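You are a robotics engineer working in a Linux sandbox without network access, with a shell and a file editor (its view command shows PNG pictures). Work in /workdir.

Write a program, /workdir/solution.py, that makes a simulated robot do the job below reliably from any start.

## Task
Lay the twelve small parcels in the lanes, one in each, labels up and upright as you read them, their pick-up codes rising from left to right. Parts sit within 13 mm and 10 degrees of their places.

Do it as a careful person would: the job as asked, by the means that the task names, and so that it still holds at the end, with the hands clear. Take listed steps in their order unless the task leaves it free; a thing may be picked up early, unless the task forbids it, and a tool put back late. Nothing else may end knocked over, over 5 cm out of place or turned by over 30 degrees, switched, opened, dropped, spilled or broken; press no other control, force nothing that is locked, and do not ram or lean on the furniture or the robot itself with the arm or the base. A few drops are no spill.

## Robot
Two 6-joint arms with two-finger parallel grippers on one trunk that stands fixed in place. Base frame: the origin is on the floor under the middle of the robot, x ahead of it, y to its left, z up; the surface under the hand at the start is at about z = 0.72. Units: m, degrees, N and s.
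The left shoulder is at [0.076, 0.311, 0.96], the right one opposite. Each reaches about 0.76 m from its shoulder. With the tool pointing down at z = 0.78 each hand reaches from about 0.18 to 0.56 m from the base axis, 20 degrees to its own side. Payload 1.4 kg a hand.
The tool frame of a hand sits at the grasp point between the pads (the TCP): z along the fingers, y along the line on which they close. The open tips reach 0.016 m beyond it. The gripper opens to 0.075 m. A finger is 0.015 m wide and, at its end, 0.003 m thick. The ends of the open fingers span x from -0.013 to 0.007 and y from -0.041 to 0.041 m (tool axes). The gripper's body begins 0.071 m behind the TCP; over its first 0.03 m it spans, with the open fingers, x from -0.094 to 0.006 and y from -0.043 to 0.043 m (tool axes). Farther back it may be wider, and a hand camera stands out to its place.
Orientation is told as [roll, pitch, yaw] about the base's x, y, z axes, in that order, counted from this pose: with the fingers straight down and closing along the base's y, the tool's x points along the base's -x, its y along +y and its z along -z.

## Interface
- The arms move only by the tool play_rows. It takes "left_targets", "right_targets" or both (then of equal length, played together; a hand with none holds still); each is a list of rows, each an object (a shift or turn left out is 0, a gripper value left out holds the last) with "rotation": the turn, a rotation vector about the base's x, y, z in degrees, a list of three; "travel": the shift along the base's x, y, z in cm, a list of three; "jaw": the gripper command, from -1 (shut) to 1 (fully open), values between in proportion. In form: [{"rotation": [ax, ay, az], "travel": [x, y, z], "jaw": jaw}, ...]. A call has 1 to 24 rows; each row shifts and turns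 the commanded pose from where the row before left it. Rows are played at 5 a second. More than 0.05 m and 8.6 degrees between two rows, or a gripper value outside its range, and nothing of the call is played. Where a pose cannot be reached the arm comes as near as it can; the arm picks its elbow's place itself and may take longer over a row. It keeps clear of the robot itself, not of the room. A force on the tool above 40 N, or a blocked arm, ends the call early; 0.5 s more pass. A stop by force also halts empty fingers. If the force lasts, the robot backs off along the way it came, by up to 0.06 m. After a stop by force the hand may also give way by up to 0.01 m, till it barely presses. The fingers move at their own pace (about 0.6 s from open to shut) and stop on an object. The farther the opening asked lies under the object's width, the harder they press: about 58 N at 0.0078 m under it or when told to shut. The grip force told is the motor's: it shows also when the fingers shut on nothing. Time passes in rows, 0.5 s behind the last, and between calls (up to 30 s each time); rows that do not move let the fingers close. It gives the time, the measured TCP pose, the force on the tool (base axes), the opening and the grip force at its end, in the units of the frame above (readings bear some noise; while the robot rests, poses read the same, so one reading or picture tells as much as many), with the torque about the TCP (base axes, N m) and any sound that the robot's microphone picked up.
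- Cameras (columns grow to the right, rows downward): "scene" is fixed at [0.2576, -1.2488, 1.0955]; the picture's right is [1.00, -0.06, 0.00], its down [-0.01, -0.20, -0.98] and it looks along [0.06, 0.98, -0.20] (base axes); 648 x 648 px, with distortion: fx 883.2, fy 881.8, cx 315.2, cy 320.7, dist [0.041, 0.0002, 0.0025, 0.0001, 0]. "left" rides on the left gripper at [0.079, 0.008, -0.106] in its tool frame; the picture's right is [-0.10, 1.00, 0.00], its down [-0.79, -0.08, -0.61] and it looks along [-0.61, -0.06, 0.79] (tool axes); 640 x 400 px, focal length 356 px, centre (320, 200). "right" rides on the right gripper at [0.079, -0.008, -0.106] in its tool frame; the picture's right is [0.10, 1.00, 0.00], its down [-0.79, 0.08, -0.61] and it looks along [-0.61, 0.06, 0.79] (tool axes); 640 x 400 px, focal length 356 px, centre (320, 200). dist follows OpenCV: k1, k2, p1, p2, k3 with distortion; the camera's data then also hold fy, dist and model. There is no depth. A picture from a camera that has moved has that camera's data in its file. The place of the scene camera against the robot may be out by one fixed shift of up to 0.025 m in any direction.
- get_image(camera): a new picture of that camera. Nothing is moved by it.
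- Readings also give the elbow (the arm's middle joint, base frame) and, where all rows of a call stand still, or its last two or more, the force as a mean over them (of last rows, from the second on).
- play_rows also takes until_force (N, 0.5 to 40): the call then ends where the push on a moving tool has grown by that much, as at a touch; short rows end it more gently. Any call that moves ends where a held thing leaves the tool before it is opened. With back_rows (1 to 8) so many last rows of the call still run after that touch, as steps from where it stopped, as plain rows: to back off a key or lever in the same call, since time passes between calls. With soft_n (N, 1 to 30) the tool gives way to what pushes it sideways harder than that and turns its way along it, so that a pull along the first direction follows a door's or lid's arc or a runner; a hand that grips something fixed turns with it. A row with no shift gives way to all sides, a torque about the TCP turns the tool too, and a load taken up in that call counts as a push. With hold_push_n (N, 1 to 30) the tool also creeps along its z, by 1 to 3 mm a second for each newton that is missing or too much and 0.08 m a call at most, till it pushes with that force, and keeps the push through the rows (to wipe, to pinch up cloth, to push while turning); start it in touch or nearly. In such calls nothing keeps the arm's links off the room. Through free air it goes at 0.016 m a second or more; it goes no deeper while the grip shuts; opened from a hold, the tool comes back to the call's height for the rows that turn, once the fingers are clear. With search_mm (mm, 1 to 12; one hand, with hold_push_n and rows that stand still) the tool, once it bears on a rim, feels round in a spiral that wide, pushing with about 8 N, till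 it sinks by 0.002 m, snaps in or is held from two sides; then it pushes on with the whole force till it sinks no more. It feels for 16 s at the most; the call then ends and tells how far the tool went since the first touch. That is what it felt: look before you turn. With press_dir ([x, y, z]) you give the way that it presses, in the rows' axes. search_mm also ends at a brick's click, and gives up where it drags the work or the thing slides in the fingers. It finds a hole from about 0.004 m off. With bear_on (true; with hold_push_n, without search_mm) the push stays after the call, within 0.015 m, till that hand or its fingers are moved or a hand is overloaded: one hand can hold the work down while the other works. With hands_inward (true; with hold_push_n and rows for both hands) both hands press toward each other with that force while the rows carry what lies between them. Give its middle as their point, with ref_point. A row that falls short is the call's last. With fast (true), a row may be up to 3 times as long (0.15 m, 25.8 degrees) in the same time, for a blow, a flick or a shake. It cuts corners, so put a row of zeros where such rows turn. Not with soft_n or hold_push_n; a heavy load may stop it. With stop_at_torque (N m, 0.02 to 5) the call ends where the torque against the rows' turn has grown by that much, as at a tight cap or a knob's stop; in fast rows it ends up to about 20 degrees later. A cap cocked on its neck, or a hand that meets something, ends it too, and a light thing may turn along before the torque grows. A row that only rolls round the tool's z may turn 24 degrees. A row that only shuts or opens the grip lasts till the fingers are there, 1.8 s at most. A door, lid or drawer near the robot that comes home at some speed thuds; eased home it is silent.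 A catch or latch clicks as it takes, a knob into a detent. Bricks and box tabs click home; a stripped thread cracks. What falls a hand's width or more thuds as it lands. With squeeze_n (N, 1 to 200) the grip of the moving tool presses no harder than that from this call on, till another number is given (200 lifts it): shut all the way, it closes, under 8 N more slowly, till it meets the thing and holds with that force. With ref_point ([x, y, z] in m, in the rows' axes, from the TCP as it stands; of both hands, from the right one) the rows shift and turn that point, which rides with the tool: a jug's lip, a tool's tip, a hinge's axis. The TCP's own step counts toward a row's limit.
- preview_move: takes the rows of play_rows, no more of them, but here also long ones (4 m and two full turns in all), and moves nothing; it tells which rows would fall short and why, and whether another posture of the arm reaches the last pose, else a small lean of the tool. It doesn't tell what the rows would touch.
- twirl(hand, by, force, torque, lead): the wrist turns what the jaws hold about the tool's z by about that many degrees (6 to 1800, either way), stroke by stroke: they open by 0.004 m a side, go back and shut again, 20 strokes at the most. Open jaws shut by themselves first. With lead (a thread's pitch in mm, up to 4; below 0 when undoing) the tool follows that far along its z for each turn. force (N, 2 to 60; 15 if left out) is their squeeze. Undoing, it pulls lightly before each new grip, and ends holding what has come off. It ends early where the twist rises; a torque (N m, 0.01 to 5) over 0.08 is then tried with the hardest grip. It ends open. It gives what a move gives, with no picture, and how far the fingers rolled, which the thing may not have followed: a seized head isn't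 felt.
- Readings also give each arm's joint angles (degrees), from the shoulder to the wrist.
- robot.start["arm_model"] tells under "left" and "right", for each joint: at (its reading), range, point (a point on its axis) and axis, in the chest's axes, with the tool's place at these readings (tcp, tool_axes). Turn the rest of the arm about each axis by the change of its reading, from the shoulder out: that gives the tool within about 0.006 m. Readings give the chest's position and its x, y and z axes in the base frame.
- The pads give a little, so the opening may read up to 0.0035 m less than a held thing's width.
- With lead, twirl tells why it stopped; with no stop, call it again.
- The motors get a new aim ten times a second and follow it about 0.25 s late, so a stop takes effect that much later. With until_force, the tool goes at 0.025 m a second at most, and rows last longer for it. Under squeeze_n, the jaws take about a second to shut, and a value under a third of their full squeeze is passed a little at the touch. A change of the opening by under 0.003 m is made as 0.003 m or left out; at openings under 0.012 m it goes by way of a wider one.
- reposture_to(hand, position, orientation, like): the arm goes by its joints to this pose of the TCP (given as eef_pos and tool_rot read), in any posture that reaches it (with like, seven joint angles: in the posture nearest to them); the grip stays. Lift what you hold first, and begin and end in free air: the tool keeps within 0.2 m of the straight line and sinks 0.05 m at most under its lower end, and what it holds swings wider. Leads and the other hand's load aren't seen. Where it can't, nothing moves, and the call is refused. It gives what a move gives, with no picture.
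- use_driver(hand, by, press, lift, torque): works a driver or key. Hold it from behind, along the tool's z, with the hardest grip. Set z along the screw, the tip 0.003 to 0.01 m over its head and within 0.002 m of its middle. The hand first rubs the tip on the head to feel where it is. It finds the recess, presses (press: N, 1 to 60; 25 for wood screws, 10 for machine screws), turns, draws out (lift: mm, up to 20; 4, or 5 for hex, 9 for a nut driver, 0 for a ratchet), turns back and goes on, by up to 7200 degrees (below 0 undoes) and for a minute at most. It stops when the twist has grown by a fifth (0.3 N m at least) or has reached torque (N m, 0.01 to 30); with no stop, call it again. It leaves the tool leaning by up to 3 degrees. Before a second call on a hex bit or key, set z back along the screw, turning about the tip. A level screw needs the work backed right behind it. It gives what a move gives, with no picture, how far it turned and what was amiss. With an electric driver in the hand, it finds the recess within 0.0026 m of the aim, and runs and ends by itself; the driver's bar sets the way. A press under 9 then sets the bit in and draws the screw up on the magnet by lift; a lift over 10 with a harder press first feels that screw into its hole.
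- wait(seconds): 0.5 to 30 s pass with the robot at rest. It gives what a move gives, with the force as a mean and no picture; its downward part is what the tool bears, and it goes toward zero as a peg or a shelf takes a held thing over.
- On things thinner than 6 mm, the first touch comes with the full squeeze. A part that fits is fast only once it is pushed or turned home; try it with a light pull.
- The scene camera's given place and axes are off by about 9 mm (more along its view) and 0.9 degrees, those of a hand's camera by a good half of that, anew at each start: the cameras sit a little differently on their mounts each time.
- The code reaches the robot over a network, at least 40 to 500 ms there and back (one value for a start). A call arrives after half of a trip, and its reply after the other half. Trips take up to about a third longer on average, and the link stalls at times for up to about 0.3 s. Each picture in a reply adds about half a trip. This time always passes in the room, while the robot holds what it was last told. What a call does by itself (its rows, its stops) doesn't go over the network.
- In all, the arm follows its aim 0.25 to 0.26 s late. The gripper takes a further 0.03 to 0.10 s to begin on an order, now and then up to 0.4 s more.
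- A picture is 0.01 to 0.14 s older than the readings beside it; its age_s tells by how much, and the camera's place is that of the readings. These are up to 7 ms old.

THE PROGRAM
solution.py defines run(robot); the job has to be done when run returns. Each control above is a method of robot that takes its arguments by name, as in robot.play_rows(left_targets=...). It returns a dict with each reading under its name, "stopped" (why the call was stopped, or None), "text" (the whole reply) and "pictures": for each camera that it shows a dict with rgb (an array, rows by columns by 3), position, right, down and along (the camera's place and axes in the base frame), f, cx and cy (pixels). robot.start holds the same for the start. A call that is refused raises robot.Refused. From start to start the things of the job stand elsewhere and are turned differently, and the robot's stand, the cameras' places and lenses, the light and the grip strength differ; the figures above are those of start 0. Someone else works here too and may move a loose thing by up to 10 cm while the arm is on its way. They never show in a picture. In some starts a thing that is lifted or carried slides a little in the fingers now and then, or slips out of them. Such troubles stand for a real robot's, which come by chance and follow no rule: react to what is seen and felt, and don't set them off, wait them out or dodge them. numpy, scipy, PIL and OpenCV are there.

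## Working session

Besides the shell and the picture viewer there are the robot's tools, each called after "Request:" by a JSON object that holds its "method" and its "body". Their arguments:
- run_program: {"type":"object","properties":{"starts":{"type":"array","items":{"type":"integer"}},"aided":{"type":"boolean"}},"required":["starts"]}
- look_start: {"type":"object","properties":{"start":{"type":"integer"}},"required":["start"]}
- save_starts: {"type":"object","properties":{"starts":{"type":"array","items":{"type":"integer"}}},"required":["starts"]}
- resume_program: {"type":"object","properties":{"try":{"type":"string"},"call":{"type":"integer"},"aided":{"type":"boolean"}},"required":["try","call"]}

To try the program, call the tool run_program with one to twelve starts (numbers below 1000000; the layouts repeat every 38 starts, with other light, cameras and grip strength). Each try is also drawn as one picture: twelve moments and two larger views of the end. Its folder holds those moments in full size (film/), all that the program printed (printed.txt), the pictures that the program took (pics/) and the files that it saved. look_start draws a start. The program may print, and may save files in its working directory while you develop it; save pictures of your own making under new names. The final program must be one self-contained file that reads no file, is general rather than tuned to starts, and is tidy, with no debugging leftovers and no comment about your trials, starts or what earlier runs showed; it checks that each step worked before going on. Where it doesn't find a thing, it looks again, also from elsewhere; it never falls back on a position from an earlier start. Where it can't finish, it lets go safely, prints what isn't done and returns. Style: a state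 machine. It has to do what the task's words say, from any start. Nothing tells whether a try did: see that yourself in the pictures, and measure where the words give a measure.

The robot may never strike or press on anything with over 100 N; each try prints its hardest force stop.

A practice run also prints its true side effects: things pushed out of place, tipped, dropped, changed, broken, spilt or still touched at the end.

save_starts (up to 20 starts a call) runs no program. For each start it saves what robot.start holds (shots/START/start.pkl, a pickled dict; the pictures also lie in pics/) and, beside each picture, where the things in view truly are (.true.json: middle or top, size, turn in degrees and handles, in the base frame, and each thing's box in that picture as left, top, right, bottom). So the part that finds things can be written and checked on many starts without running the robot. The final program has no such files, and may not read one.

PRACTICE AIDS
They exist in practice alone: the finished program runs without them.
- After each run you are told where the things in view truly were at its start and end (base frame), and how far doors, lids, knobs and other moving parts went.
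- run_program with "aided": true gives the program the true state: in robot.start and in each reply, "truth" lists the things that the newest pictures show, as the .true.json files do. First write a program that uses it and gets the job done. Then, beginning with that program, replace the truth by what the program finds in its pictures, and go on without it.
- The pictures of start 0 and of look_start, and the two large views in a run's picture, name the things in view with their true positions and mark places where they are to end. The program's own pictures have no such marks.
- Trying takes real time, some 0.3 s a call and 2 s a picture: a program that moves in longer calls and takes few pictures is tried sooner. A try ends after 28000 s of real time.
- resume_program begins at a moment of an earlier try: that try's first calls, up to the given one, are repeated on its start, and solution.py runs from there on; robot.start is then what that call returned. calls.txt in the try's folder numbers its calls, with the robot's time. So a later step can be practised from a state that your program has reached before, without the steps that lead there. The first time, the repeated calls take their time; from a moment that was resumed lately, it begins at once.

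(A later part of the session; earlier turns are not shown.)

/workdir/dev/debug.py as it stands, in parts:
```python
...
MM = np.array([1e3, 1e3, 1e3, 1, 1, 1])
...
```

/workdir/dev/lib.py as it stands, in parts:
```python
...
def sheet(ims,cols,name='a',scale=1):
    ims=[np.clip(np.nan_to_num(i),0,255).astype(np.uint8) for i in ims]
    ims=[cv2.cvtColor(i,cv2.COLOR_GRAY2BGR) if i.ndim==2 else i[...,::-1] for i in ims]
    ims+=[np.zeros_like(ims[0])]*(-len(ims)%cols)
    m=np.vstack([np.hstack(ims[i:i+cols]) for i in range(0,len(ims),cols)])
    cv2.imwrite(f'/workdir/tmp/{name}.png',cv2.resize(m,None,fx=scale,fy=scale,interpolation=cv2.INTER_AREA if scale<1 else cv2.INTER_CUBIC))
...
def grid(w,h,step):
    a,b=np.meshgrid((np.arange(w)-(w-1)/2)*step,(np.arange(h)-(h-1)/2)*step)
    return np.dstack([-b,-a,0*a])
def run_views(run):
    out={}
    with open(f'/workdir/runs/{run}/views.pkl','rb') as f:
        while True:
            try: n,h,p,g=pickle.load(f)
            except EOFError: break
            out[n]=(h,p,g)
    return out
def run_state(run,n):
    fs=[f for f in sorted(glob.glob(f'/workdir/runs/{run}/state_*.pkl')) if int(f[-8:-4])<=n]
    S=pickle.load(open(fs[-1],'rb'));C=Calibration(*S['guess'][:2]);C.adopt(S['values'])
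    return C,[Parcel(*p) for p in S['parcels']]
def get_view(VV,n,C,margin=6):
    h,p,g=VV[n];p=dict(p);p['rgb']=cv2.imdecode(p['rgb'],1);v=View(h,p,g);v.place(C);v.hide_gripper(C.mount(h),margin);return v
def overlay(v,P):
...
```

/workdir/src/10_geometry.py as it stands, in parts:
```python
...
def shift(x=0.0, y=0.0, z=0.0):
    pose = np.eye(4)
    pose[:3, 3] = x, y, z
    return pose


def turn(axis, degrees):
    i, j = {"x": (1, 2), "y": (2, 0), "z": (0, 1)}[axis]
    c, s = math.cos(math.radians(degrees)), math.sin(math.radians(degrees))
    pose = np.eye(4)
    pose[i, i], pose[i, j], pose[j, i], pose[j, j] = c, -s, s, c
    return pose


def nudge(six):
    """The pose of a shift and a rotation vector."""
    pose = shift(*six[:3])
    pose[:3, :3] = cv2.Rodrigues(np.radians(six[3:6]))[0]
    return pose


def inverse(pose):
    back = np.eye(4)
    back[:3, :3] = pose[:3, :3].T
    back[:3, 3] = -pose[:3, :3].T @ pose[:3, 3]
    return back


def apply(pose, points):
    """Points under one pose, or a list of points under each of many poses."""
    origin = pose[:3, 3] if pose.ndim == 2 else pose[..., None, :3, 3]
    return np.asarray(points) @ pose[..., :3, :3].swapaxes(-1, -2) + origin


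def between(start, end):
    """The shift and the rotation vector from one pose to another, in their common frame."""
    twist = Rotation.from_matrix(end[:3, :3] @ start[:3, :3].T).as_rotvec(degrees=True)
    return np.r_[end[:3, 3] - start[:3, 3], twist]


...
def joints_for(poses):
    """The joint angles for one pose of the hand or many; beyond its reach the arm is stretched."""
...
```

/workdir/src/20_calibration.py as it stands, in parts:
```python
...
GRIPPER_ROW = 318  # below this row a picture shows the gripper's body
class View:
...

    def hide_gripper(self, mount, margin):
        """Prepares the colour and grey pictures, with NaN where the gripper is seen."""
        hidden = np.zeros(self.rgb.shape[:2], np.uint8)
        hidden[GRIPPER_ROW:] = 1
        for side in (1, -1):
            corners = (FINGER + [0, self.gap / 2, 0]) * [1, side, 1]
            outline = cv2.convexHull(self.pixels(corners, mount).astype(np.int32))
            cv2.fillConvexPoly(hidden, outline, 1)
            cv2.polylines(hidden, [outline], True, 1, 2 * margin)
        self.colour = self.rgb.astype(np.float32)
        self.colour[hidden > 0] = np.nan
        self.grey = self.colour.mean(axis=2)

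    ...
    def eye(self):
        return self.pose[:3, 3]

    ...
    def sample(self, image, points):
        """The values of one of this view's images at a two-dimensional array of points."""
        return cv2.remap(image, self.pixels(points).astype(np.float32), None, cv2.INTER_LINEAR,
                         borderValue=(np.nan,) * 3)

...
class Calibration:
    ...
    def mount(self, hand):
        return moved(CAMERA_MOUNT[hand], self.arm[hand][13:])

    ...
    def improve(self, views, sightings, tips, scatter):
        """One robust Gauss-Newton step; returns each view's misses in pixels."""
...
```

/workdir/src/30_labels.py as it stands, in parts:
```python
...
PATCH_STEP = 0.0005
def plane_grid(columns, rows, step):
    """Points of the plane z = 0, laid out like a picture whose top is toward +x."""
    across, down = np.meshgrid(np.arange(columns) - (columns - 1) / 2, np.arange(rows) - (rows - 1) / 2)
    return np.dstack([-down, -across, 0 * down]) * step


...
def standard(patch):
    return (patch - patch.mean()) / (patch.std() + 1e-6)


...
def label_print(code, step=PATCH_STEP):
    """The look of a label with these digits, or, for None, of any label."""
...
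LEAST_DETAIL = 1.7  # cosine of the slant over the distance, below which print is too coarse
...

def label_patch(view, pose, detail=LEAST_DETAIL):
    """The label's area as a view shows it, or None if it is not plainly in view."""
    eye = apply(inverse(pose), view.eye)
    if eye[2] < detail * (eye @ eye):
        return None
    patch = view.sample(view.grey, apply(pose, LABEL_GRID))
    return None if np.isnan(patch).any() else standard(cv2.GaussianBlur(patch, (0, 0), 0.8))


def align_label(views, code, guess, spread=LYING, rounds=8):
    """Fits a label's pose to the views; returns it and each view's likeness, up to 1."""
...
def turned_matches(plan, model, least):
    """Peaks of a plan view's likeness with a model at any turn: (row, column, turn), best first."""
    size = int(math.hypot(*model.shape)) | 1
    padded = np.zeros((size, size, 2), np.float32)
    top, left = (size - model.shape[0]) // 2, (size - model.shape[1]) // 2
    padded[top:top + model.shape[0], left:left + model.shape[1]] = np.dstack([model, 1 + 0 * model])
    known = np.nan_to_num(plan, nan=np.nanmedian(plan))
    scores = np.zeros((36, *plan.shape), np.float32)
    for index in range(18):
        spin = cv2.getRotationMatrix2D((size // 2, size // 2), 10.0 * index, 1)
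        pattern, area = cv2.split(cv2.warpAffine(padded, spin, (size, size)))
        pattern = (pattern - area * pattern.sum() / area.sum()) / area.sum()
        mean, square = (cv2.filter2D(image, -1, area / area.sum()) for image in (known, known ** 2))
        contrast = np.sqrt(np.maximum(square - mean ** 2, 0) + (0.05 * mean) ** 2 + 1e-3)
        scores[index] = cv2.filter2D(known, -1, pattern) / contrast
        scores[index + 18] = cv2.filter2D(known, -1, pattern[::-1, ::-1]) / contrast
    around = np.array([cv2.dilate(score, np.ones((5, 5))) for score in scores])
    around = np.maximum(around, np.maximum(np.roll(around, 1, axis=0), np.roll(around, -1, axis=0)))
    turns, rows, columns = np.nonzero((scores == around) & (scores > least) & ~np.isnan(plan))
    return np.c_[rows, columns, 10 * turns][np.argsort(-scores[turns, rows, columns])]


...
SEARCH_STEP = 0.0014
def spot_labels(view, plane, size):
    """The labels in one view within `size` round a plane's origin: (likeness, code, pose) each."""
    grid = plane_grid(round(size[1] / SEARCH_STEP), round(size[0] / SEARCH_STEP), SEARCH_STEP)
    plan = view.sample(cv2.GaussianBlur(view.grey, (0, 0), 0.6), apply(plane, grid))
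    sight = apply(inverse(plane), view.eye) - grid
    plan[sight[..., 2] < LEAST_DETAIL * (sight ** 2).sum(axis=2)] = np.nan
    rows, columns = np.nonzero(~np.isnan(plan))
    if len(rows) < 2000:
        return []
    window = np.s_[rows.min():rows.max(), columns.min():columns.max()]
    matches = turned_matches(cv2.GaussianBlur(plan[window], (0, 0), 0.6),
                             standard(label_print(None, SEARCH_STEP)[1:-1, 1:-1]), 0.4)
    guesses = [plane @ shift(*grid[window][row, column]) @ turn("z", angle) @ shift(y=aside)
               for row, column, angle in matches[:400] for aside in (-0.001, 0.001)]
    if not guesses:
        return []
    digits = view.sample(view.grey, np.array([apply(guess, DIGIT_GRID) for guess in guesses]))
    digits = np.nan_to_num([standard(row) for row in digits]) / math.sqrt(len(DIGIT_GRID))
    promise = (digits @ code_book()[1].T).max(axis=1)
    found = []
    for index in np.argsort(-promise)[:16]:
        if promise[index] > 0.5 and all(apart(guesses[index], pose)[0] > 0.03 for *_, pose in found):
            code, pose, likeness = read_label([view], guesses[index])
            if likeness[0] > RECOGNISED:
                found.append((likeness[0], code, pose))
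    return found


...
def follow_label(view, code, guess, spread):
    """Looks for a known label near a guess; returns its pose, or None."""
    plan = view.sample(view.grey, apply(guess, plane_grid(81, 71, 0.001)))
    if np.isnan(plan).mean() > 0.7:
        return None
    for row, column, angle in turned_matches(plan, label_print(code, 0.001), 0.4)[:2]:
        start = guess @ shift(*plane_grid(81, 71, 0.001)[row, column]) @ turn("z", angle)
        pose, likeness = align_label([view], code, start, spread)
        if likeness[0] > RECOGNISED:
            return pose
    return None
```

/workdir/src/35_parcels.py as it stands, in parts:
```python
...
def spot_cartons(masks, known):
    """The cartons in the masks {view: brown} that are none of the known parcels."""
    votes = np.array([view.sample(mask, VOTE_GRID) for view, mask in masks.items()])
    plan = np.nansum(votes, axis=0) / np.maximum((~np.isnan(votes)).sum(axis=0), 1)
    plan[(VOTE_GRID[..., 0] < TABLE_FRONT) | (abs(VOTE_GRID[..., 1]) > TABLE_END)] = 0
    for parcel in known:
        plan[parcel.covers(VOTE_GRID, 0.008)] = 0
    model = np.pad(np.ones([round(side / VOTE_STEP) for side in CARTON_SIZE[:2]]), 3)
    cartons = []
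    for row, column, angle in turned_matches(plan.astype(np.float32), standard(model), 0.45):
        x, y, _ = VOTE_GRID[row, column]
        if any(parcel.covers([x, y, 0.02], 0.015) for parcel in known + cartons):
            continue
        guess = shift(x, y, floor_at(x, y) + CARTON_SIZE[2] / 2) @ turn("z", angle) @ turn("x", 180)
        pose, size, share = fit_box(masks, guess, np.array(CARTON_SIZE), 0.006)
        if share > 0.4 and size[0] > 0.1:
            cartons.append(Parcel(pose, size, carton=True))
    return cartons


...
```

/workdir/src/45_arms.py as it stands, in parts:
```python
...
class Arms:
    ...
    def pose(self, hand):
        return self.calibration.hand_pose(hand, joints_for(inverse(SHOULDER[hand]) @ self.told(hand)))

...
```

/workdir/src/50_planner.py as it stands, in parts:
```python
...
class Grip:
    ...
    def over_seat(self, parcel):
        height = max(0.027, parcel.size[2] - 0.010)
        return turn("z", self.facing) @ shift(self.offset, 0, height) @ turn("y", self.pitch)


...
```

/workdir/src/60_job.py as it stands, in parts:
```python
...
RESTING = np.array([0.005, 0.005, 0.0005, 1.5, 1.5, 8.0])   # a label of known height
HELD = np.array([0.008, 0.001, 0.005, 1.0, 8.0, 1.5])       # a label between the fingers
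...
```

View /workdir/tmp/a.png

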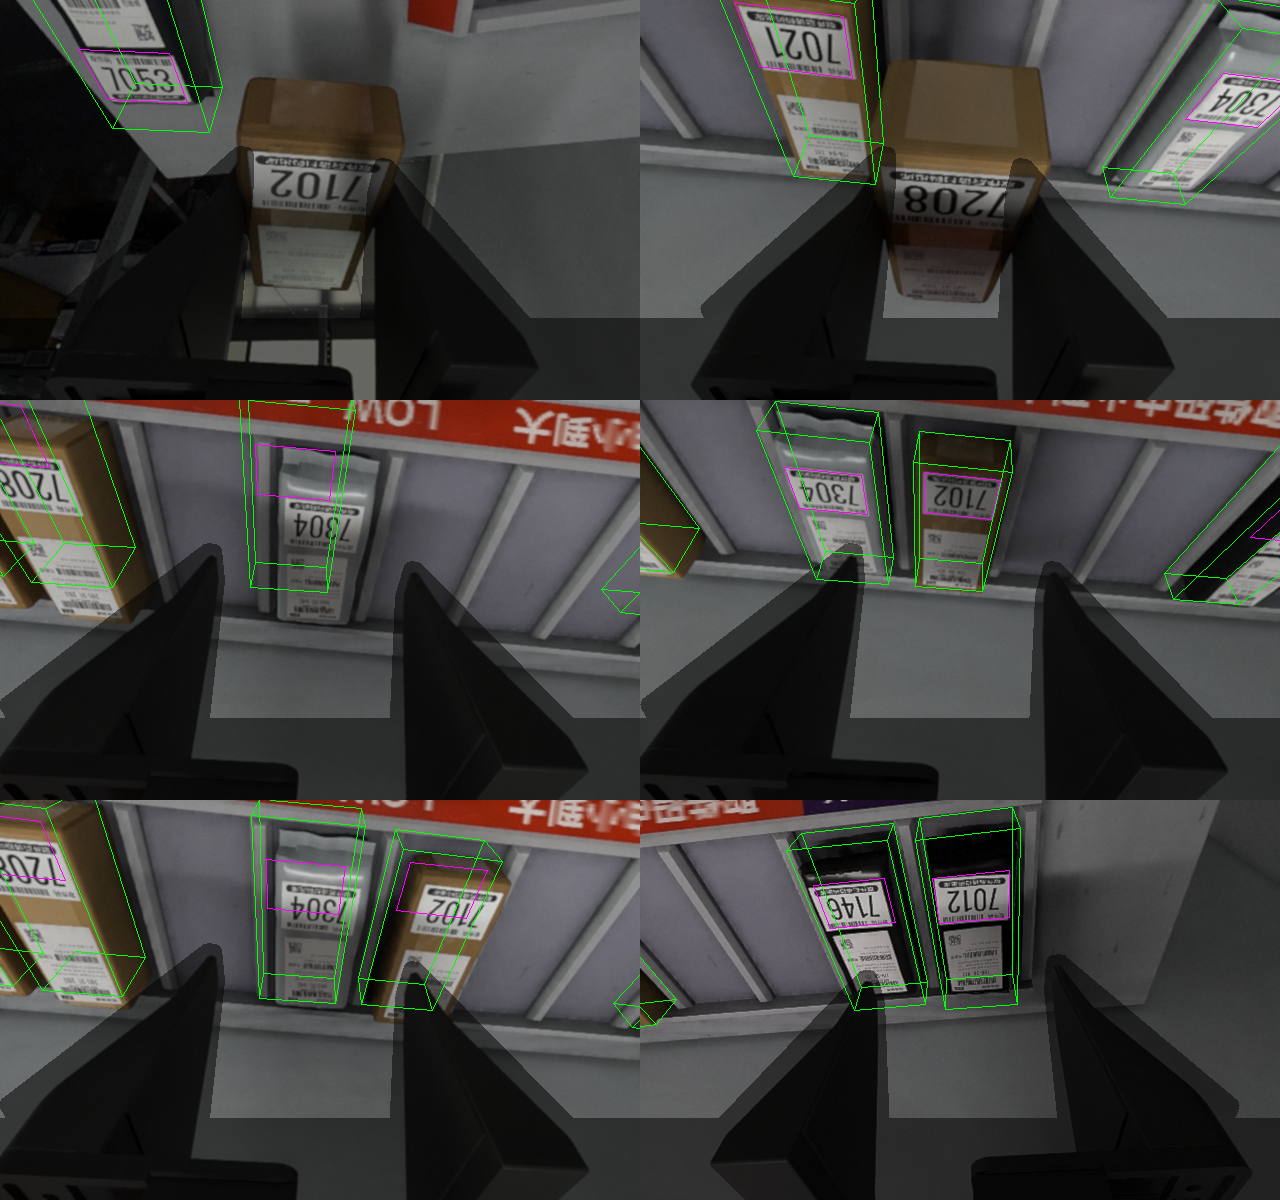

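```bash
cd /workdir && cat > dev/t_fol2.py <<'EOF'
exec(open('/workdir/dev/lib.py').read())
run='008_start24';VV=run_views(run)
for n in (49,75,78,105,107,158,176,178,229,275,326,372,418,436,492):
    C,P=run_state(run,max(n,47));v=get_view(VV,n,C);p=VV[n][1]
    print(n,v.hand,v.joints,p.get('age_s'),v.eye*1e3,[k for k in p if k not in('rgb',)] if n==49 else '')
EOF
python dev/t_fol2.py; sed -n '104,109p;174,179p' runs/008_start24/calls.txt | cut -c1-400; ls runs/008_start24/pics | head
```

```text
49 left [-23.11   1.99 124.23  55.39   0.07  14.94] 0.022 [-299.87  226.49  276.79] ['position', 'right', 'down', 'along', 'f', 'cx', 'cy', 'age_s']
75 right [-34.17  15.42 119.44  41.48  -0.45 -76.25] 0.019 [-115.29 -351.65  220.58] 
78 left [-59.11  51.81  48.46  81.17  -0.19  57.76] 0.026 [-299.66  -98.02  283.6 ] 
105 right [ 26.9   35.56  81.37  53.98  -2.31 -32.46] 0.051 [-130.8  -105.22  242.02] 
107 right [ 40.51  65.8   29.01  75.71  -3.02 -46.17] 0.019 [-118.7    39.62  229.49] 
158 right [-34.19  15.05 119.78  41.45  -0.12 -76.27] 0.018 [-116.24 -350.66  221.75] 
176 right [ 50.87  65.55  30.01  69.18 -13.69 -55.87] 0.021 [-163.66  110.13  206.97] 
178 right [ 42.1   59.28  45.22  64.91  -7.53 -48.1 ] 0.046 [-129.45   42.55  206.74] 
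229 right [ 40.48  64.25  33.15  74.36  -3.27 -46.22] 0.037 [-121.78   36.36  226.09] 
275 right [ 40.44  66.44  30.68  75.21  -3.   -46.5 ] 0.019 [-119.87   38.6   219.26] 
326 right [ 40.3   64.09  32.42  74.98  -2.78 -46.07] 0.033 [-121.22   35.55  230.89] 
372 right [ 40.72  62.52  37.43  72.54  -3.05 -46.44] 0.049 [-126.63   35.32  223.38] 
418 left [-66.62  69.64  25.09  77.45  15.36  62.76] 0.026 [-311.92 -170.24  199.78] 
436 left [12.24 34.98 86.13 53.85 -1.22 -9.77] 0.028 [-126.27  396.55  234.88] 
492 right [ 40.47  66.67  28.48  76.45  -2.79 -46.11] 0.022 [-119.37   38.83  226.04] 
104 206.4 s play_rows
105 206.8 s get_image
106 210.6 s play_rows
107 211.0 s get_image
108 215.2 s play_rows
109 218.5 s play_rows
174 325.0 s play_rows
175 326.5 s play_rows
176 326.9 s get_image
177 330.0 s play_rows
178 330.4 s get_image
179 334.7 s play_rows
000_left.json
000_left.png
000_right.json
000_right.png
000_scene.json
000_scene.png
002_left.json
002_left.png
003_right.json
003_right.png
```

```bash
cd /workdir && cat > dev/t_fol3.py <<'EOF'
exec(open('/workdir/dev/lib.py').read())
run='008_start24';VV=run_views(run)
def refit(C,v):
    C.spread=C.spread*1e-4;C.guess=C.values.copy();C.VIEW_SPREAD=np.r_[[0.005]*3,[3.]*3]
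    for finder,reach,sc in [(strip_sides,.06,12.),(strip_sides,.02,3.),(rack_edges,.016,2.),(rack_edges,.006,1.),(rack_edges,.003,.6)]:
        s=[finder(v,reach)]
        for soft in (6,3,1.5,1,1): m=C.improve([v],s,[],sc*soft)
    return (abs(m[0])<1).sum(),len(m[0])
ims=[]
for n in (105,107,176,178,229,275,326,372,436,492):
    C,P=run_state(run,max(n,47));v=get_view(VV,n,C,15);p=VV[n][1];before=v.pose.copy()
    r=refit(C,v)
    q0=joints_for(C.from_table[v.hand]@before@inverse(C.mount(v.hand)));q1=joints_for(C.from_table[v.hand]@v.pose@inverse(C.mount(v.hand)))
    print(n,v.joints,r,v.slack*[1e3,1e3,1e3,1,1,1],q1-q0)
    ims.append(overlay(v,P))
sheet(ims,3,scale=.7)
EOF
python dev/t_fol3.py; ls runs/008_start24/pics | sed -n '60,80p'; cat runs/008_start24/pics/107_right.json 2>/dev/null
```

```text
105 [ 26.9   35.56  81.37  53.98  -2.31 -32.46] (np.int64(37), 47) [-1.6   0.15 -0.55 -0.08 -0.18  0.01] [ 0.15 -0.37  0.65 -0.4  -0.16 -0.12]
107 [ 40.51  65.8   29.01  75.71  -3.02 -46.17] (np.int64(20), 26) [-3.69  1.23 -1.07 -0.64  5.67  0.59] [  0.02   8.7  -14.46  10.46   3.25   0.38]
176 [ 50.87  65.55  30.01  69.18 -13.69 -55.87] (np.int64(26), 36) [-1.63 -0.57 -2.96 -1.15  1.16 -0.2 ] [ 0.05  2.29 -3.48  2.88  0.14 -0.27]
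178 [ 42.1   59.28  45.22  64.91  -7.53 -48.1 ] (np.int64(24), 29) [ 0.    0.78 -0.5  -0.3   0.63 -0.51] [-0.05  0.81 -1.18  1.11  0.14 -0.48]
229 [ 40.48  64.25  33.15  74.36  -3.27 -46.22] (np.int64(33), 38) [-0.54 -1.97 -4.3  -1.54  2.3  -0.33] [-0.23  3.01 -3.9   3.65  0.31 -0.11]
275 [ 40.44  66.44  30.68  75.21  -3.   -46.5 ] (np.int64(30), 43) [-2.46 -6.67 -2.66 -1.26  3.51  0.  ] [-0.56  1.3  -0.34  2.5   1.34  0.53]
326 [ 40.3   64.09  32.42  74.98  -2.78 -46.07] (np.int64(38), 41) [ 0.13 -2.4  -5.29 -1.93  2.92 -0.31] [-0.32  4.75 -6.83  5.55  0.42  0.  ]
372 [ 40.72  62.52  37.43  72.54  -3.05 -46.44] (np.int64(36), 40) [ 0.48 -0.49 -1.23 -0.48  0.95 -0.17] [-0.14  1.33 -1.87  1.58  0.26 -0.04]
436 [12.24 34.98 86.13 53.85 -1.22 -9.77] (np.int64(40), 42) [-0.38  3.83 -2.64 -0.82  0.02 -0.23] [ 0.59  0.36  0.01 -0.15 -0.88 -0.73]
492 [ 40.47  66.67  28.48  76.45  -2.79 -46.11] (np.int64(22), 31) [-2.67 -1.08 -3.28 -0.86  5.56  0.48] [ -0.21   8.65 -13.93  10.04   2.99   0.58]
049_left.png
050_right.json
050_right.png
053_left.json
053_left.png
054_right.json
054_right.png
059_left.json
059_left.png
073_right.json
073_right.png
083_right.json
083_right.png
092_right.json
092_right.png
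096_left.json
096_left.png
109_right.json
109_right.png
119_right.json
119_right.png
```

```bash
cd /workdir && cat > solution.py <<'EOF'
import pickle, cv2
def run(robot):
    def show(r): print({k:r[k] for k in r if k.startswith('right_') or k=='t'}); print(r['text'][-300:] if 'reach' in r['text'] else '')
    show(robot.start)
    f=open('views.pkl','wb')
    for i in range(3):
        p=dict(robot.get_image(camera='right')['pictures']['right']);p['rgb']=cv2.imencode('.png',p['rgb'])[1];print(p['position'],p['along'],p['age_s'])
        pickle.dump((i,'right',p,0.075),f);f.flush()
        show(robot.wait(seconds=0.5))
    robot.get_image(camera='scene')
EOF
```

```text
(no output)
```

Request:
{"method": "resume_program", "body": {"try": "008_start24", "call": 106}}

```text
start 24: the program ran to its end; ended at 217 s after 7 calls; force stops 0; side effects: none; picture: runs/009_start24/film.png
truly, at the start (base frame, m): small parcel middle [0.319, -0.183, 0.737], turned -95.0 degrees; small parcel middle [0.47, -0.18, 0.75], turned -90.0 degrees; small parcel middle [0.274, 0.114, 0.734], turned 90.0 degrees; small parcel middle [0.247, -0.398, 0.741], turned -11.0 degrees; small parcel middle [0.271, 0.208, 0.735], turned 79.0 degrees; small parcel middle [0.245, 0.452, 0.738], turned 160.0 degrees; small parcel middle [0.47, 0.324, 0.747], turned -90.0 degrees; small parcel middle [0.277, -0.105, 0.741], turned 87.0 degrees; small parcel middle [0.266, 0.315, 0.739], turned -70.0 degrees; small parcel middle [0.47, 0.036, 0.746], turned -90.0 degrees; small parcel middle [0.266, -0.289, 0.737], turned 93.0 degrees; small parcel middle [0.254, 0.007, 0.739], turned -83.0 degrees
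truly, at the end (base frame, m): small parcel middle [0.319, -0.183, 0.737], turned -95.0 degrees; small parcel middle [0.47, -0.18, 0.75], turned -90.0 degrees; small parcel middle [0.274, 0.114, 0.734], turned 90.0 degrees; small parcel middle [0.247, -0.398, 0.741], turned -11.0 degrees; small parcel middle [0.324, -0.456, 0.735], turned 165.0 degrees; small parcel middle [0.245, 0.452, 0.738], turned 160.0 degrees; small parcel middle [0.47, 0.324, 0.747], turned -90.0 degrees; small parcel middle [0.467, -0.109, 0.753], turned -90.0 degrees; small parcel middle [0.266, 0.315, 0.739], turned -70.0 degrees; small parcel middle [0.47, 0.036, 0.746], turned -90.0 degrees; small parcel middle [0.266, -0.289, 0.737], turned 93.0 degrees; small parcel middle [0.254, 0.007, 0.739], turned -83.0 degrees; door lever middle [0.089, 0.822, 1.021], turned to -0.0 degrees (shut 0.0, open 40.0)
truly, parts that move: door lever turns from 0 (shut) to 40 (open) degrees: -0 at the start, -0 to -0 on the way, -0 at the end
{'t': 210.6, 'right_eef_pos': [0.4391, 0.0554, 0.8576], 'right_tool_rot': [4.2, -8.2, -6.1], 'right_contact_force': [-2.2, -2.2, -1.2], 'right_wrist_torque': [0.01, -0.04, 0.03], 'right_finger_gap': 0.0749, 'right_gripper_force': 0.0, 'right_joint angles': [40.6, 67.2, 0.0, 27.8, 76.4, 93.0, 46.2], 'right_elbow': [0.2601, -0.1292, 1.0619]}

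[0.3442 0.0489 0.9562] [ 0.7301  0.0466 -0.6817] 0.019
{'t': 212.6, 'right_eef_pos': [0.4378, 0.0537, 0.8589], 'right_tool_rot': [4.0, -8.0, -6.1], 'right_contact_force': [-1.8, -1.3, 0.2], 'right_mean force': [-1.95, -1.91, -0.15], 'right_wrist_torque': [0.02, 0.02, 0.0], 'right_finger_gap': 0.0749, 'right_gripper_force': 0.1, 'right_joint angles': [40.6, 66.9, 0.0, 28.0, 76.8, 93.0, 46.2], 'right_elbow': [0.26, -0.129, 1.0639]}

[0.3431 0.0483 0.9527] [ 0.7203  0.0384 -0.6926] 0.041
{'t': 214.5, 'right_eef_pos': [0.4378, 0.0537, 0.8589], 'right_tool_rot': [4.0, -8.0, -6.1], 'right_contact_force': [-1.2, -1.8, -1.7], 'right_mean force': [-1.75, -2.03, -0.02], 'right_wrist_torque': [0.01, -0.04, 0.02], 'right_finger_gap': 0.0749, 'right_gripper_force': 0.0, 'right_joint angles': [40.6, 66.9, 0.0, 27.9, 76.8, 93.0, 46.2], 'right_elbow': [0.26, -0.129, 1.0627]}

[0.3432 0.0483 0.9527] [ 0.7204  0.0385 -0.6924] 0.037
{'t': 216.6, 'right_eef_pos': [0.4379, 0.0538, 0.8589], 'right_tool_rot': [4.0, -8.0, -6.1], 'right_contact_force': [-1.7, -2.1, 0.1], 'right_mean force': [-1.82, -1.54, -0.1], 'right_wrist_torque': [0.01, 0.0, 0.01], 'right_finger_gap': 0.0749, 'right_gripper_force': 0.1, 'right_joint angles': [40.6, 66.9, 0.0, 27.9, 76.8, 93.0, 46.2], 'right_elbow': [0.26, -0.129, 1.0627]}
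```

```bash
cd /workdir && cat > dev/t_fol4.py <<'EOF'
exec(open('/workdir/dev/lib.py').read())
run='008_start24';VV=run_views('009_start24')
ims=[]
for n in (0,1,2):
    C,P=run_state(run,107);v=get_view(VV,n,C,6);print(v.joints)
    ims.append(overlay(v,P))
ims.append(cv2.resize(cv2.imread(sorted(glob.glob('/workdir/runs/009_start24/pics/*scene.png'))[-1])[124:524,4:644,::-1],(640,400)))
sheet(ims,2)
EOF
python dev/t_fol4.py
```

```text
[ 40.51  65.87  28.88  75.75  -3.01 -46.16]
[ 40.54  66.62  28.5   76.46  -3.01 -46.17]
[ 40.54  66.65  28.44  76.48  -3.01 -46.17]
```

View /workdir/tmp/a.png

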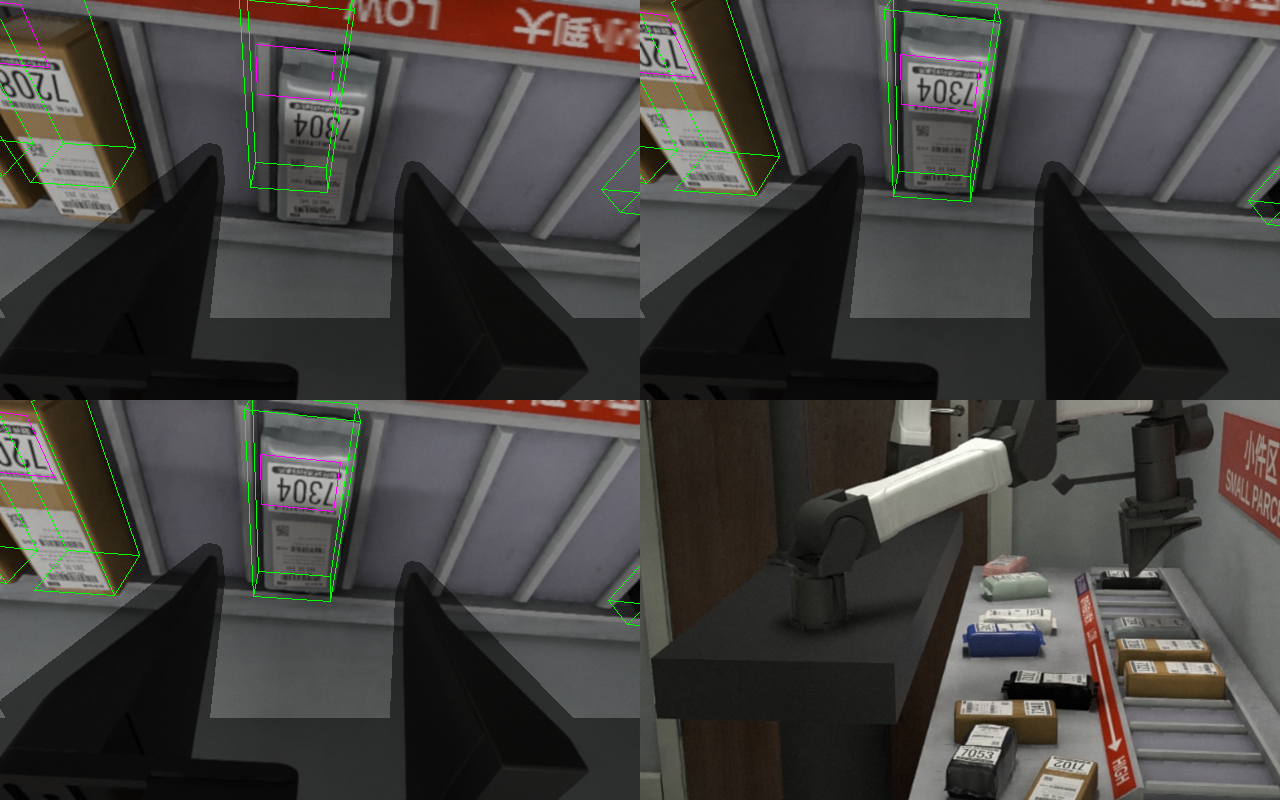

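```bash
cd /workdir && cat > dev/t_fol5.py <<'EOF'
exec(open('/workdir/dev/lib.py').read())
run='008_start24';VV=run_views(run)
C,P=run_state(run,436);v=get_view(VV,436,C,6)
for p in P:
    if p.face_up and label_patch(v,p.pose@p.label,2.6) is not None:
        g=p.pose@p.label
        plan=v.sample(v.grey,apply(g,plane_grid(81,71,.001)))
        m=turned_matches(plan,label_print(p.code,.001),.3);print(p.code,m[:4],np.isnan(plan).mean())
        for r,c,a in m[:2]:
            pose,l=align_label([v],p.code,g@shift(*plane_grid(81,71,.001)[r,c])@turn('z',a),RESTING);print(l,between(g,pose)*[1e3,1e3,1e3,1,1,1])
ims=[]
for n in (68,97,167,429):
    v=get_view(VV,n,C,6);ims.append(v.rgb)
sheet(ims,2)
EOF
python dev/t_fol5.py
```

```text
(7, 0, 1, 2) [[ 69  30 270]
 [ 69  48 270]
 [ 34  41   0]
 [ 69  54 270]] 0.0
[0.] [-34.  10.   0.  -0.  -0. -90.]
[0.] [-34.  -8.   0.  -0.  -0. -90.]
(7, 1, 4, 6) [[ 34  43   0]
 [ 69  30 270]
 [  1  75 270]
 [ 40  43   0]] 0.0
[0.9] [ 1.14 -2.65  0.02  0.67  1.21 -0.31]
[0.16] [-33.63  10.08  -0.    -0.02   0.02 -90.06]
```

View /workdir/tmp/a.png

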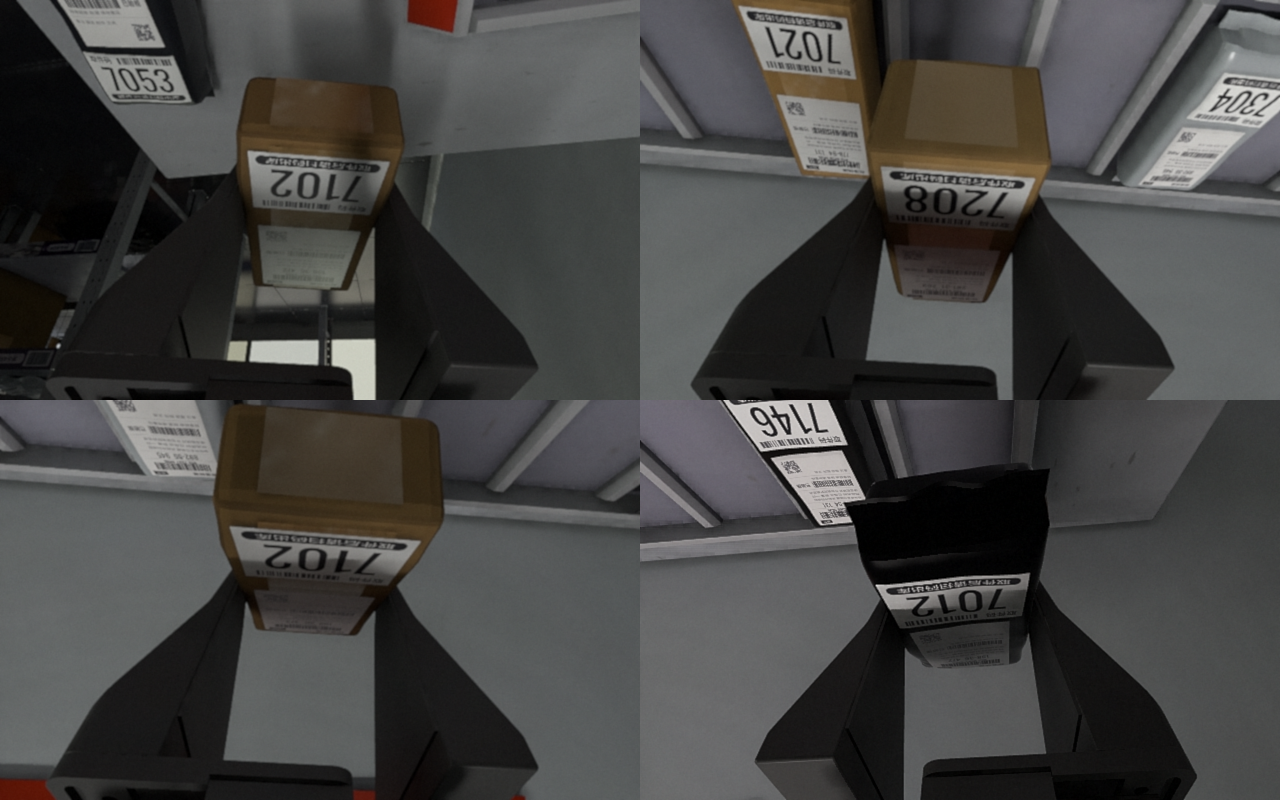

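```bash
cd /workdir && python - <<'EOF'
import re
def sub(f,a,b,n=1):
    s=open(f).read();assert s.count(a)>=1,(f,a);open(f,'w').write(s.replace(a,b) if n==0 else s.replace(a,b,n))
sub('src/30_labels.py','''    size = int(math.hypot(*model.shape)) | 1
''','''    model = standard(model[1 - model.shape[0] % 2:, 1 - model.shape[1] % 2:])
    size = int(math.hypot(*model.shape)) | 1
''')
sub('src/30_labels.py','''standard(label_print(None, SEARCH_STEP)[1:-1, 1:-1]), 0.4)''','''label_print(None, SEARCH_STEP)[1:-1, 1:-1], 0.4)''')
sub('src/35_parcels.py','standard(model), 0.45','model, 0.45')
sub('src/20_calibration.py','''    def hide_gripper(self, mount, margin):
        """Prepares the colour and grey pictures, with NaN where the gripper is seen."""
        hidden = np.zeros(self.rgb.shape[:2], np.uint8)
        hidden[GRIPPER_ROW:] = 1
        for side in (1, -1):''','''    def hide_gripper(self, mount, margin, fingers=(1, -1)):
        """Prepares the colour and grey pictures, with NaN where the gripper is seen."""
        hidden = np.zeros(self.rgb.shape[:2], np.uint8)
        hidden[GRIPPER_ROW:] = 1
        for side in fingers:''')
EOF
cat > dev/t_fol5.py <<'EOF'
exec(open('/workdir/dev/lib.py').read())
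run='008_start24';VV=run_views(run);MM=np.array([1e3,1e3,1e3,1,1,1])
C,P=run_state(run,436);v=get_view(VV,436,C,6)
for p in P:
    if p.face_up and label_patch(v,p.pose@p.label,2.6) is not None:
        print(p.code,between(p.pose@p.label,follow_label(v,p.code,p.pose@p.label,RESTING))*MM)
C,P=run_state(run,436);D={p.code:p for p in P};ims=[]
for n,code,grip in ((68,(7,1,0,2),Grip('right',0,-.025,-18)),(97,(7,2,0,8),Grip('right',0,-.025,-18)),(167,(7,1,0,2),Grip('right',0,0,-34)),(429,(7,0,1,2),Grip('left',0,0,-26))):
    v=get_view(VV,n,C,6);v.hide_gripper(C.mount(v.hand),0,());p=D[code]
    hand=v.pose@inverse(C.mount(v.hand));g=hand@inverse(grip.over_seat(p))@shift(z=p.size[2]/2)@p.label
    for d in ([0]*6,[.01,0,0,0,0,0],[0,0,-.008,0,0,0],[0,0,0,0,12,0],[-.01,0,.005,0,-12,0]):
        g2=g@nudge(np.array(d));plan=v.sample(v.grey,apply(g2,plane_grid(81,71,.001)))
        m=turned_matches(plan,label_print(p.code,.001),.3)
        for r,c,a in m[:1]:
            pose,l=align_label([v],p.code,g2@shift(*plane_grid(81,71,.001)[r,c])@turn('z',a),HELD);print(n,d,(r,c,a),l,between(np.eye(4),inverse(g)@pose)*MM)
        ims.append(plan)
sheet(ims,5,scale=3)
EOF
python dev/t_fol5.py
```

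```text
(7, 0, 1, 2) [ 1.37 -0.05 -0.48 -0.7   2.14 -2.01]
(7, 1, 4, 6) [ 1.14 -2.65  0.02  0.67  1.21 -0.31]
68 [0, 0, 0, 0, 0, 0] (np.int64(70), np.int64(43), np.int64(270)) [0.38] [-34.9   -2.17   0.06   0.58   0.79 -90.09]
68 [0.01, 0, 0, 0, 0, 0] (np.int64(44), np.int64(40), np.int64(0)) [0.5] [ 0.65  0.53  0.05 -0.25 -0.59  0.4 ]
68 [0, 0, -0.008, 0, 0, 0] (np.int64(5), np.int64(55), np.int64(90)) [0.49] [ 30.02 -15.48  -7.83  -3.08   3.09  90.49]
68 [0, 0, 0, 0, 12, 0] (np.int64(3), np.int64(54), np.int64(90)) [0.54] [ 31.23 -14.09  -6.53   6.96  11.37  89.85]
68 [-0.01, 0, 0.005, 0, -12, 0] (np.int64(18), np.int64(51), np.int64(90)) [0.47] [  6.61 -11.44   8.66 -11.38  -7.26  89.62]
97 [0, 0, 0, 0, 0, 0] (np.int64(70), np.int64(46), np.int64(90)) [0.28] [-35.27  -8.09  -3.    -0.38   0.34  89.96]
97 [0.01, 0, 0, 0, 0, 0] (np.int64(28), np.int64(56), np.int64(90)) [0.45] [ 17.29 -16.44  -0.01  -0.23   0.91  89.65]
97 [0, 0, -0.008, 0, 0, 0] (np.int64(63), np.int64(46), np.int64(90)) [0.14] [-28.03  -6.3   -8.86  -0.08   0.11  89.97]
97 [0, 0, 0, 0, 12, 0] (np.int64(66), np.int64(28), np.int64(270)) [0.28] [-30.29  11.72   6.79  -8.88   9.98 -89.76]
97 [-0.01, 0, 0.005, 0, -12, 0] (np.int64(65), np.int64(44), np.int64(90)) [0.] [-39.34  -4.    -1.24  -9.42  -9.42  89.64]
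167 [0, 0, 0, 0, 0, 0] (np.int64(36), np.int64(40), np.int64(180)) [0.53] [  -0.28    0.04   -0.38   -0.6    -0.65 -179.68]
167 [0.01, 0, 0, 0, 0, 0] (np.int64(46), np.int64(40), np.int64(180)) [0.53] [  -0.28    0.04   -0.38   -0.6    -0.65 -179.68]
167 [0, 0, -0.008, 0, 0, 0] (np.int64(0), np.int64(55), np.int64(90)) [0.44] [ 35.2  -14.86  -7.85  -2.72   2.77  90.29]
167 [0, 0, 0, 0, 12, 0] (np.int64(37), np.int64(40), np.int64(180)) [0.49] [ -0.06  -0.09  -0.35  20.02  -0.34 178.4 ]
167 [-0.01, 0, 0.005, 0, -12, 0] (np.int64(27), np.int64(69), np.int64(230)) [0.4] [  -2.42  -29.14    6.68   19.81   -3.6  -128.74]
429 [0, 0, 0, 0, 0, 0] (np.int64(66), np.int64(7), np.int64(90)) [0.44] [-31.12  32.07   0.56  -4.21   3.84  90.38]
429 [0.01, 0, 0, 0, 0, 0] (np.int64(69), np.int64(6), np.int64(90)) [0.44] [-24.11  33.23  -0.7    3.26  -3.32  90.31]
429 [0, 0, -0.008, 0, 0, 0] (np.int64(1), np.int64(22), np.int64(270)) [0.38] [ 34.12  17.57  -7.23   0.94   1.12 -90.27]
429 [0, 0, 0, 0, 12, 0] (np.int64(0), np.int64(58), np.int64(90)) [0.] [ 34.24 -18.    -7.28   9.42   9.42  89.64]
429 [-0.01, 0, 0.005, 0, -12, 0] (np.int64(58), np.int64(8), np.int64(90)) [0.45] [-32.46  32.33   0.07  -9.13  -9.73  89.71]
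```

View /workdir/tmp/a.png

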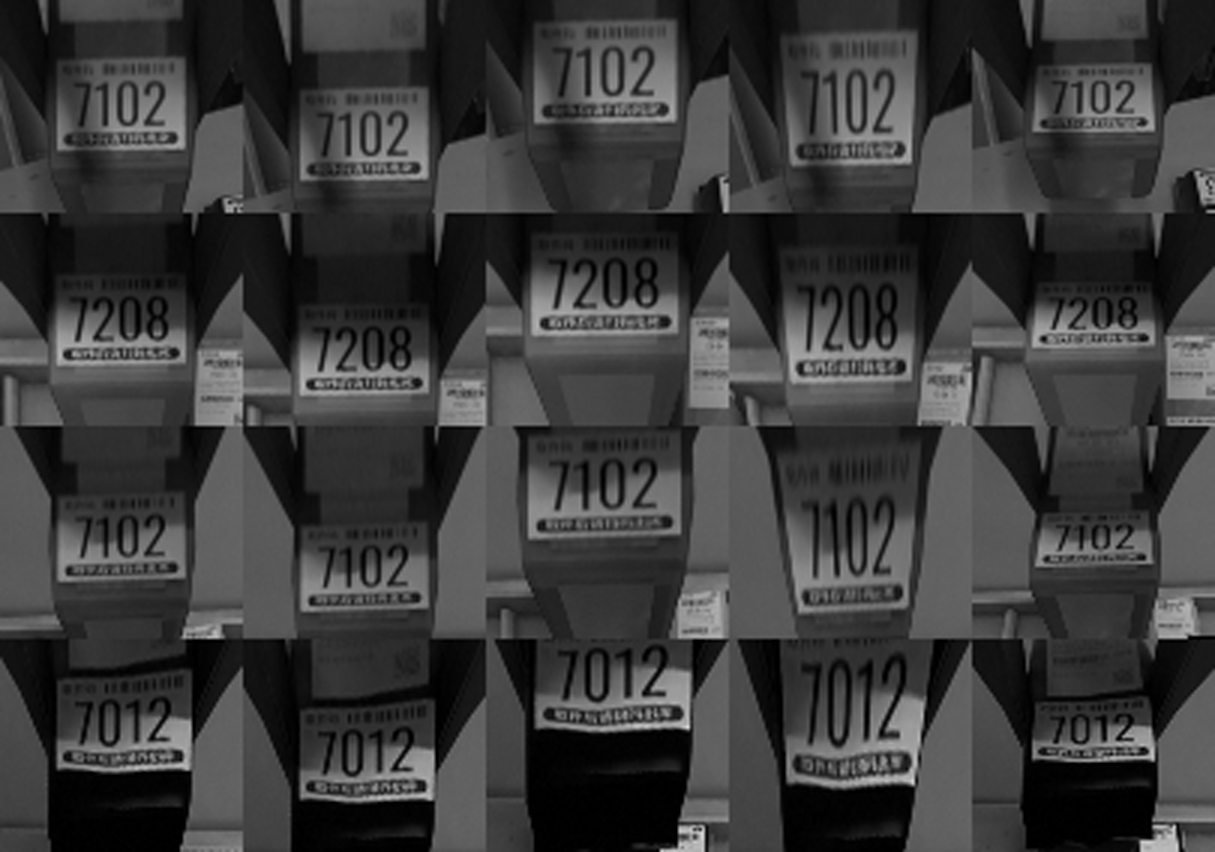

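```bash
cd /workdir && python - <<'EOF'
def sub(f,a,b,n=1):
    s=open(f).read();assert s.count(a)>=1,(f,a);open(f,'w').write(s.replace(a,b) if n==0 else s.replace(a,b,n))
sub('src/30_labels.py','''def label_patch(view, pose, detail=LEAST_DETAIL):''','''def unshaded(patch, step):
    """A patch's brightness as a share of the paper's white nearby, which shadows do not change."""
    patch = cv2.GaussianBlur(patch, (0, 0), 0.0004 / step)
    paper = cv2.morphologyEx(patch, cv2.MORPH_CLOSE, np.ones([round(0.006 / step) | 1] * 2))
    return patch / (cv2.GaussianBlur(paper, (0, 0), 0.0015 / step) + 5)


def label_patch(view, pose, detail=LEAST_DETAIL):''')
sub('src/30_labels.py','''standard(cv2.GaussianBlur(patch, (0, 0), 0.8))''','''standard(unshaded(patch, PATCH_STEP))''')
sub('src/30_labels.py','''    plan = view.sample(view.grey, apply(guess, plane_grid(81, 71, 0.001)))
    if np.isnan(plan).mean() > 0.7:
        return None
    for row, column, angle in turned_matches(plan, label_print(code, 0.001), 0.4)[:2]:
        start = guess @ shift(*plane_grid(81, 71, 0.001)[row, column]) @ turn("z", angle)
''','''    grid = plane_grid(81, 71, 0.001)
    plan = unshaded(np.nan_to_num(view.sample(view.grey, apply(guess, grid))), 0.001)
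    for row, column, angle in turned_matches(plan, label_print(code, 0.001), 0.4)[:3]:
        start = guess @ shift(*grid[row, column]) @ turn("z", angle)
''')
EOF
sed -i 's/plan=v.sample(v.grey,apply(g2,plane_grid(81,71,.001)))/plan=unshaded(np.nan_to_num(v.sample(v.grey,apply(g2,plane_grid(81,71,.001)))),.001)/; s/ims.append(plan)/ims.append(plan*220)/' dev/t_fol5.py; python dev/t_fol5.py; cat dev/t_find.py dev/t_spot.py; ls runs
```

```text
(7, 0, 1, 2) [ 1.52 -0.06 -0.92 -1.08  2.94 -2.18]
(7, 1, 4, 6) [ 1.15 -2.66  0.01  0.6   1.24 -0.35]
68 [0, 0, 0, 0, 0, 0] (np.int64(34), np.int64(40), np.int64(0)) [0.88] [-0.1   0.47  0.56 -0.37 -0.36  0.58]
68 [0.01, 0, 0, 0, 0, 0] (np.int64(44), np.int64(40), np.int64(0)) [0.88] [-0.1   0.47  0.56 -0.37 -0.36  0.58]
68 [0, 0, -0.008, 0, 0, 0] (np.int64(25), np.int64(39), np.int64(0)) [0.89] [ 0.06  0.49  0.43 -0.36 -0.43  0.59]
68 [0, 0, 0, 0, 12, 0] (np.int64(37), np.int64(40), np.int64(0)) [0.61] [-1.19  0.67 -0.13 -0.23  8.4   1.18]
68 [-0.01, 0, 0.005, 0, -12, 0] (np.int64(18), np.int64(74), np.int64(280)) [0.31] [  6.36 -33.97   9.82   7.8  -10.77 -79.84]
97 [0, 0, 0, 0, 0, 0] (np.int64(35), np.int64(40), np.int64(0)) [0.86] [-1.16  0.47  0.84 -0.28 -0.2   0.52]
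97 [0.01, 0, 0, 0, 0, 0] (np.int64(45), np.int64(40), np.int64(0)) [0.86] [-1.16  0.47  0.84 -0.28 -0.2   0.52]
97 [0, 0, -0.008, 0, 0, 0] (np.int64(47), np.int64(42), np.int64(180)) [0.46] [ -12.96   -2.12   -7.23   -1.69   -0.35 -179.7 ]
97 [0, 0, 0, 0, 12, 0] (np.int64(38), np.int64(40), np.int64(0)) [0.52] [-3.19  0.52  1.22 -0.2   6.58  0.66]
97 [-0.01, 0, 0.005, 0, -12, 0] (np.int64(21), np.int64(31), np.int64(260)) [0.36] [   3.62    8.62    8.17   10.53   -8.56 -100.02]
167 [0, 0, 0, 0, 0, 0] (np.int64(36), np.int64(40), np.int64(0)) [0.88] [-1.    0.37 -0.22 -0.8   0.98  0.36]
167 [0.01, 0, 0, 0, 0, 0] (np.int64(46), np.int64(40), np.int64(0)) [0.88] [-1.    0.37 -0.22 -0.8   0.98  0.36]
167 [0, 0, -0.008, 0, 0, 0] (np.int64(0), np.int64(55), np.int64(90)) [0.4] [ 35.08 -15.45  -8.24  -1.16   0.78  90.04]
167 [0, 0, 0, 0, 12, 0] (np.int64(37), np.int64(40), np.int64(180)) [0.45] [ -0.09  -0.01  -0.54  19.73  -0.04 178.56]
167 [-0.01, 0, 0.005, 0, -12, 0] (np.int64(24), np.int64(34), np.int64(260)) [0.32] [  0.67   5.64   7.62  10.17  -8.94 -99.65]
429 [0, 0, 0, 0, 0, 0] (np.int64(27), np.int64(41), np.int64(0)) [0.83] [ 2.31  0.04  2.69 -1.27  0.36 -0.21]
429 [0.01, 0, 0, 0, 0, 0] (np.int64(37), np.int64(41), np.int64(0)) [0.83] [ 2.31  0.04  2.69 -1.27  0.36 -0.21]
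429 [0, 0, -0.008, 0, 0, 0] (np.int64(39), np.int64(4), np.int64(90)) [0.42] [-4.05 36.1  -8.   -0.64  0.33 90.9 ]
429 [0, 0, 0, 0, 12, 0] (np.int64(67), np.int64(9), np.int64(90)) [0.41] [-31.36  30.28   6.61   9.62   9.3   90.26]
429 [-0.01, 0, 0.005, 0, -12, 0] (np.int64(32), np.int64(40), np.int64(0)) [0.54] [ -1.22   0.28   2.97  -0.43 -16.73   0.53]
import sys; sys.path.insert(0,'/workdir/dev')
from lib import *
for k in map(int,sys.argv[1:]):
    C,V=load_cal(f'007_start{k}');t=time.time();P=find_parcels(V)
    pickle.dump([(p.pose,p.size,p.carton,p.code) for p in P],open(f'runs/007_start{k}/parcels.pkl','wb'))
    P.sort(key=lambda p:(p.code or (9,),p.size[2]))
    print('start',k,len(P),'t %.0f'%(time.time()-t),' '.join('%s%s/%.0f(%s)'%(''.join(map(str,p.code or'?')),'c'*int(p.carton),p.size[2]*1e3,p.sightings or np.round(p.size[:2]*1e3).tolist()) for p in P))
    if k in RACKS:
        T=truth(k);o=[]
        for p in P:
            t=min(T,key=lambda t:np.hypot(t['x']-p.pose[0,3],t['y']-p.pose[1,3]))
            e=inverse(shift(t['x'],t['y'])@turn('z',t['yaw']))@p.pose
            o.append('(%.1f %.1f %.1f %.1f)'%(e[0,3]*1e3,e[1,3]*1e3,(p.pose[2,3]+p.size[2]/2-t['top'])*1e3,wrap(2*heading(e))/2))
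        print('    ',' '.join(o))
import sys; sys.path.insert(0,'/workdir/dev')
from lib import *
from collections import defaultdict
GOOD={7012,7021,7035,7053,7120,7146,7280,7304,7340,7415}
t=time.time();code_book();print('book',time.time()-t)
for k in map(int,sys.argv[1:]):
    C,V=load_cal(f'007_start{k}');D=defaultdict(list);t=time.time()
    for i,v in enumerate(V):
        for c,P,s in spot_labels(v): D[int(''.join(map(str,c)))].append((round(float(s),2),i,P))
    print('start',k,'t',round(time.time()-t,1))
    for c in sorted(GOOD): print('  ',c,sorted([d[0] for d in D[c]])[::-1])
    print('   bad',sorted([(d[0],c,d[1]) for c in D if c not in GOOD for d in D[c]])[::-1][:12],sum(len(D[c]) for c in D if c not in GOOD))
002_start0
004_start7
005_start24
005_start7
005_start9
006_start6
007_start0
007_start15
007_start19
007_start20
007_start21
007_start22
007_start26
007_start28
007_start32
007_start33
007_start35
007_start4
008_start24
009_start24
```

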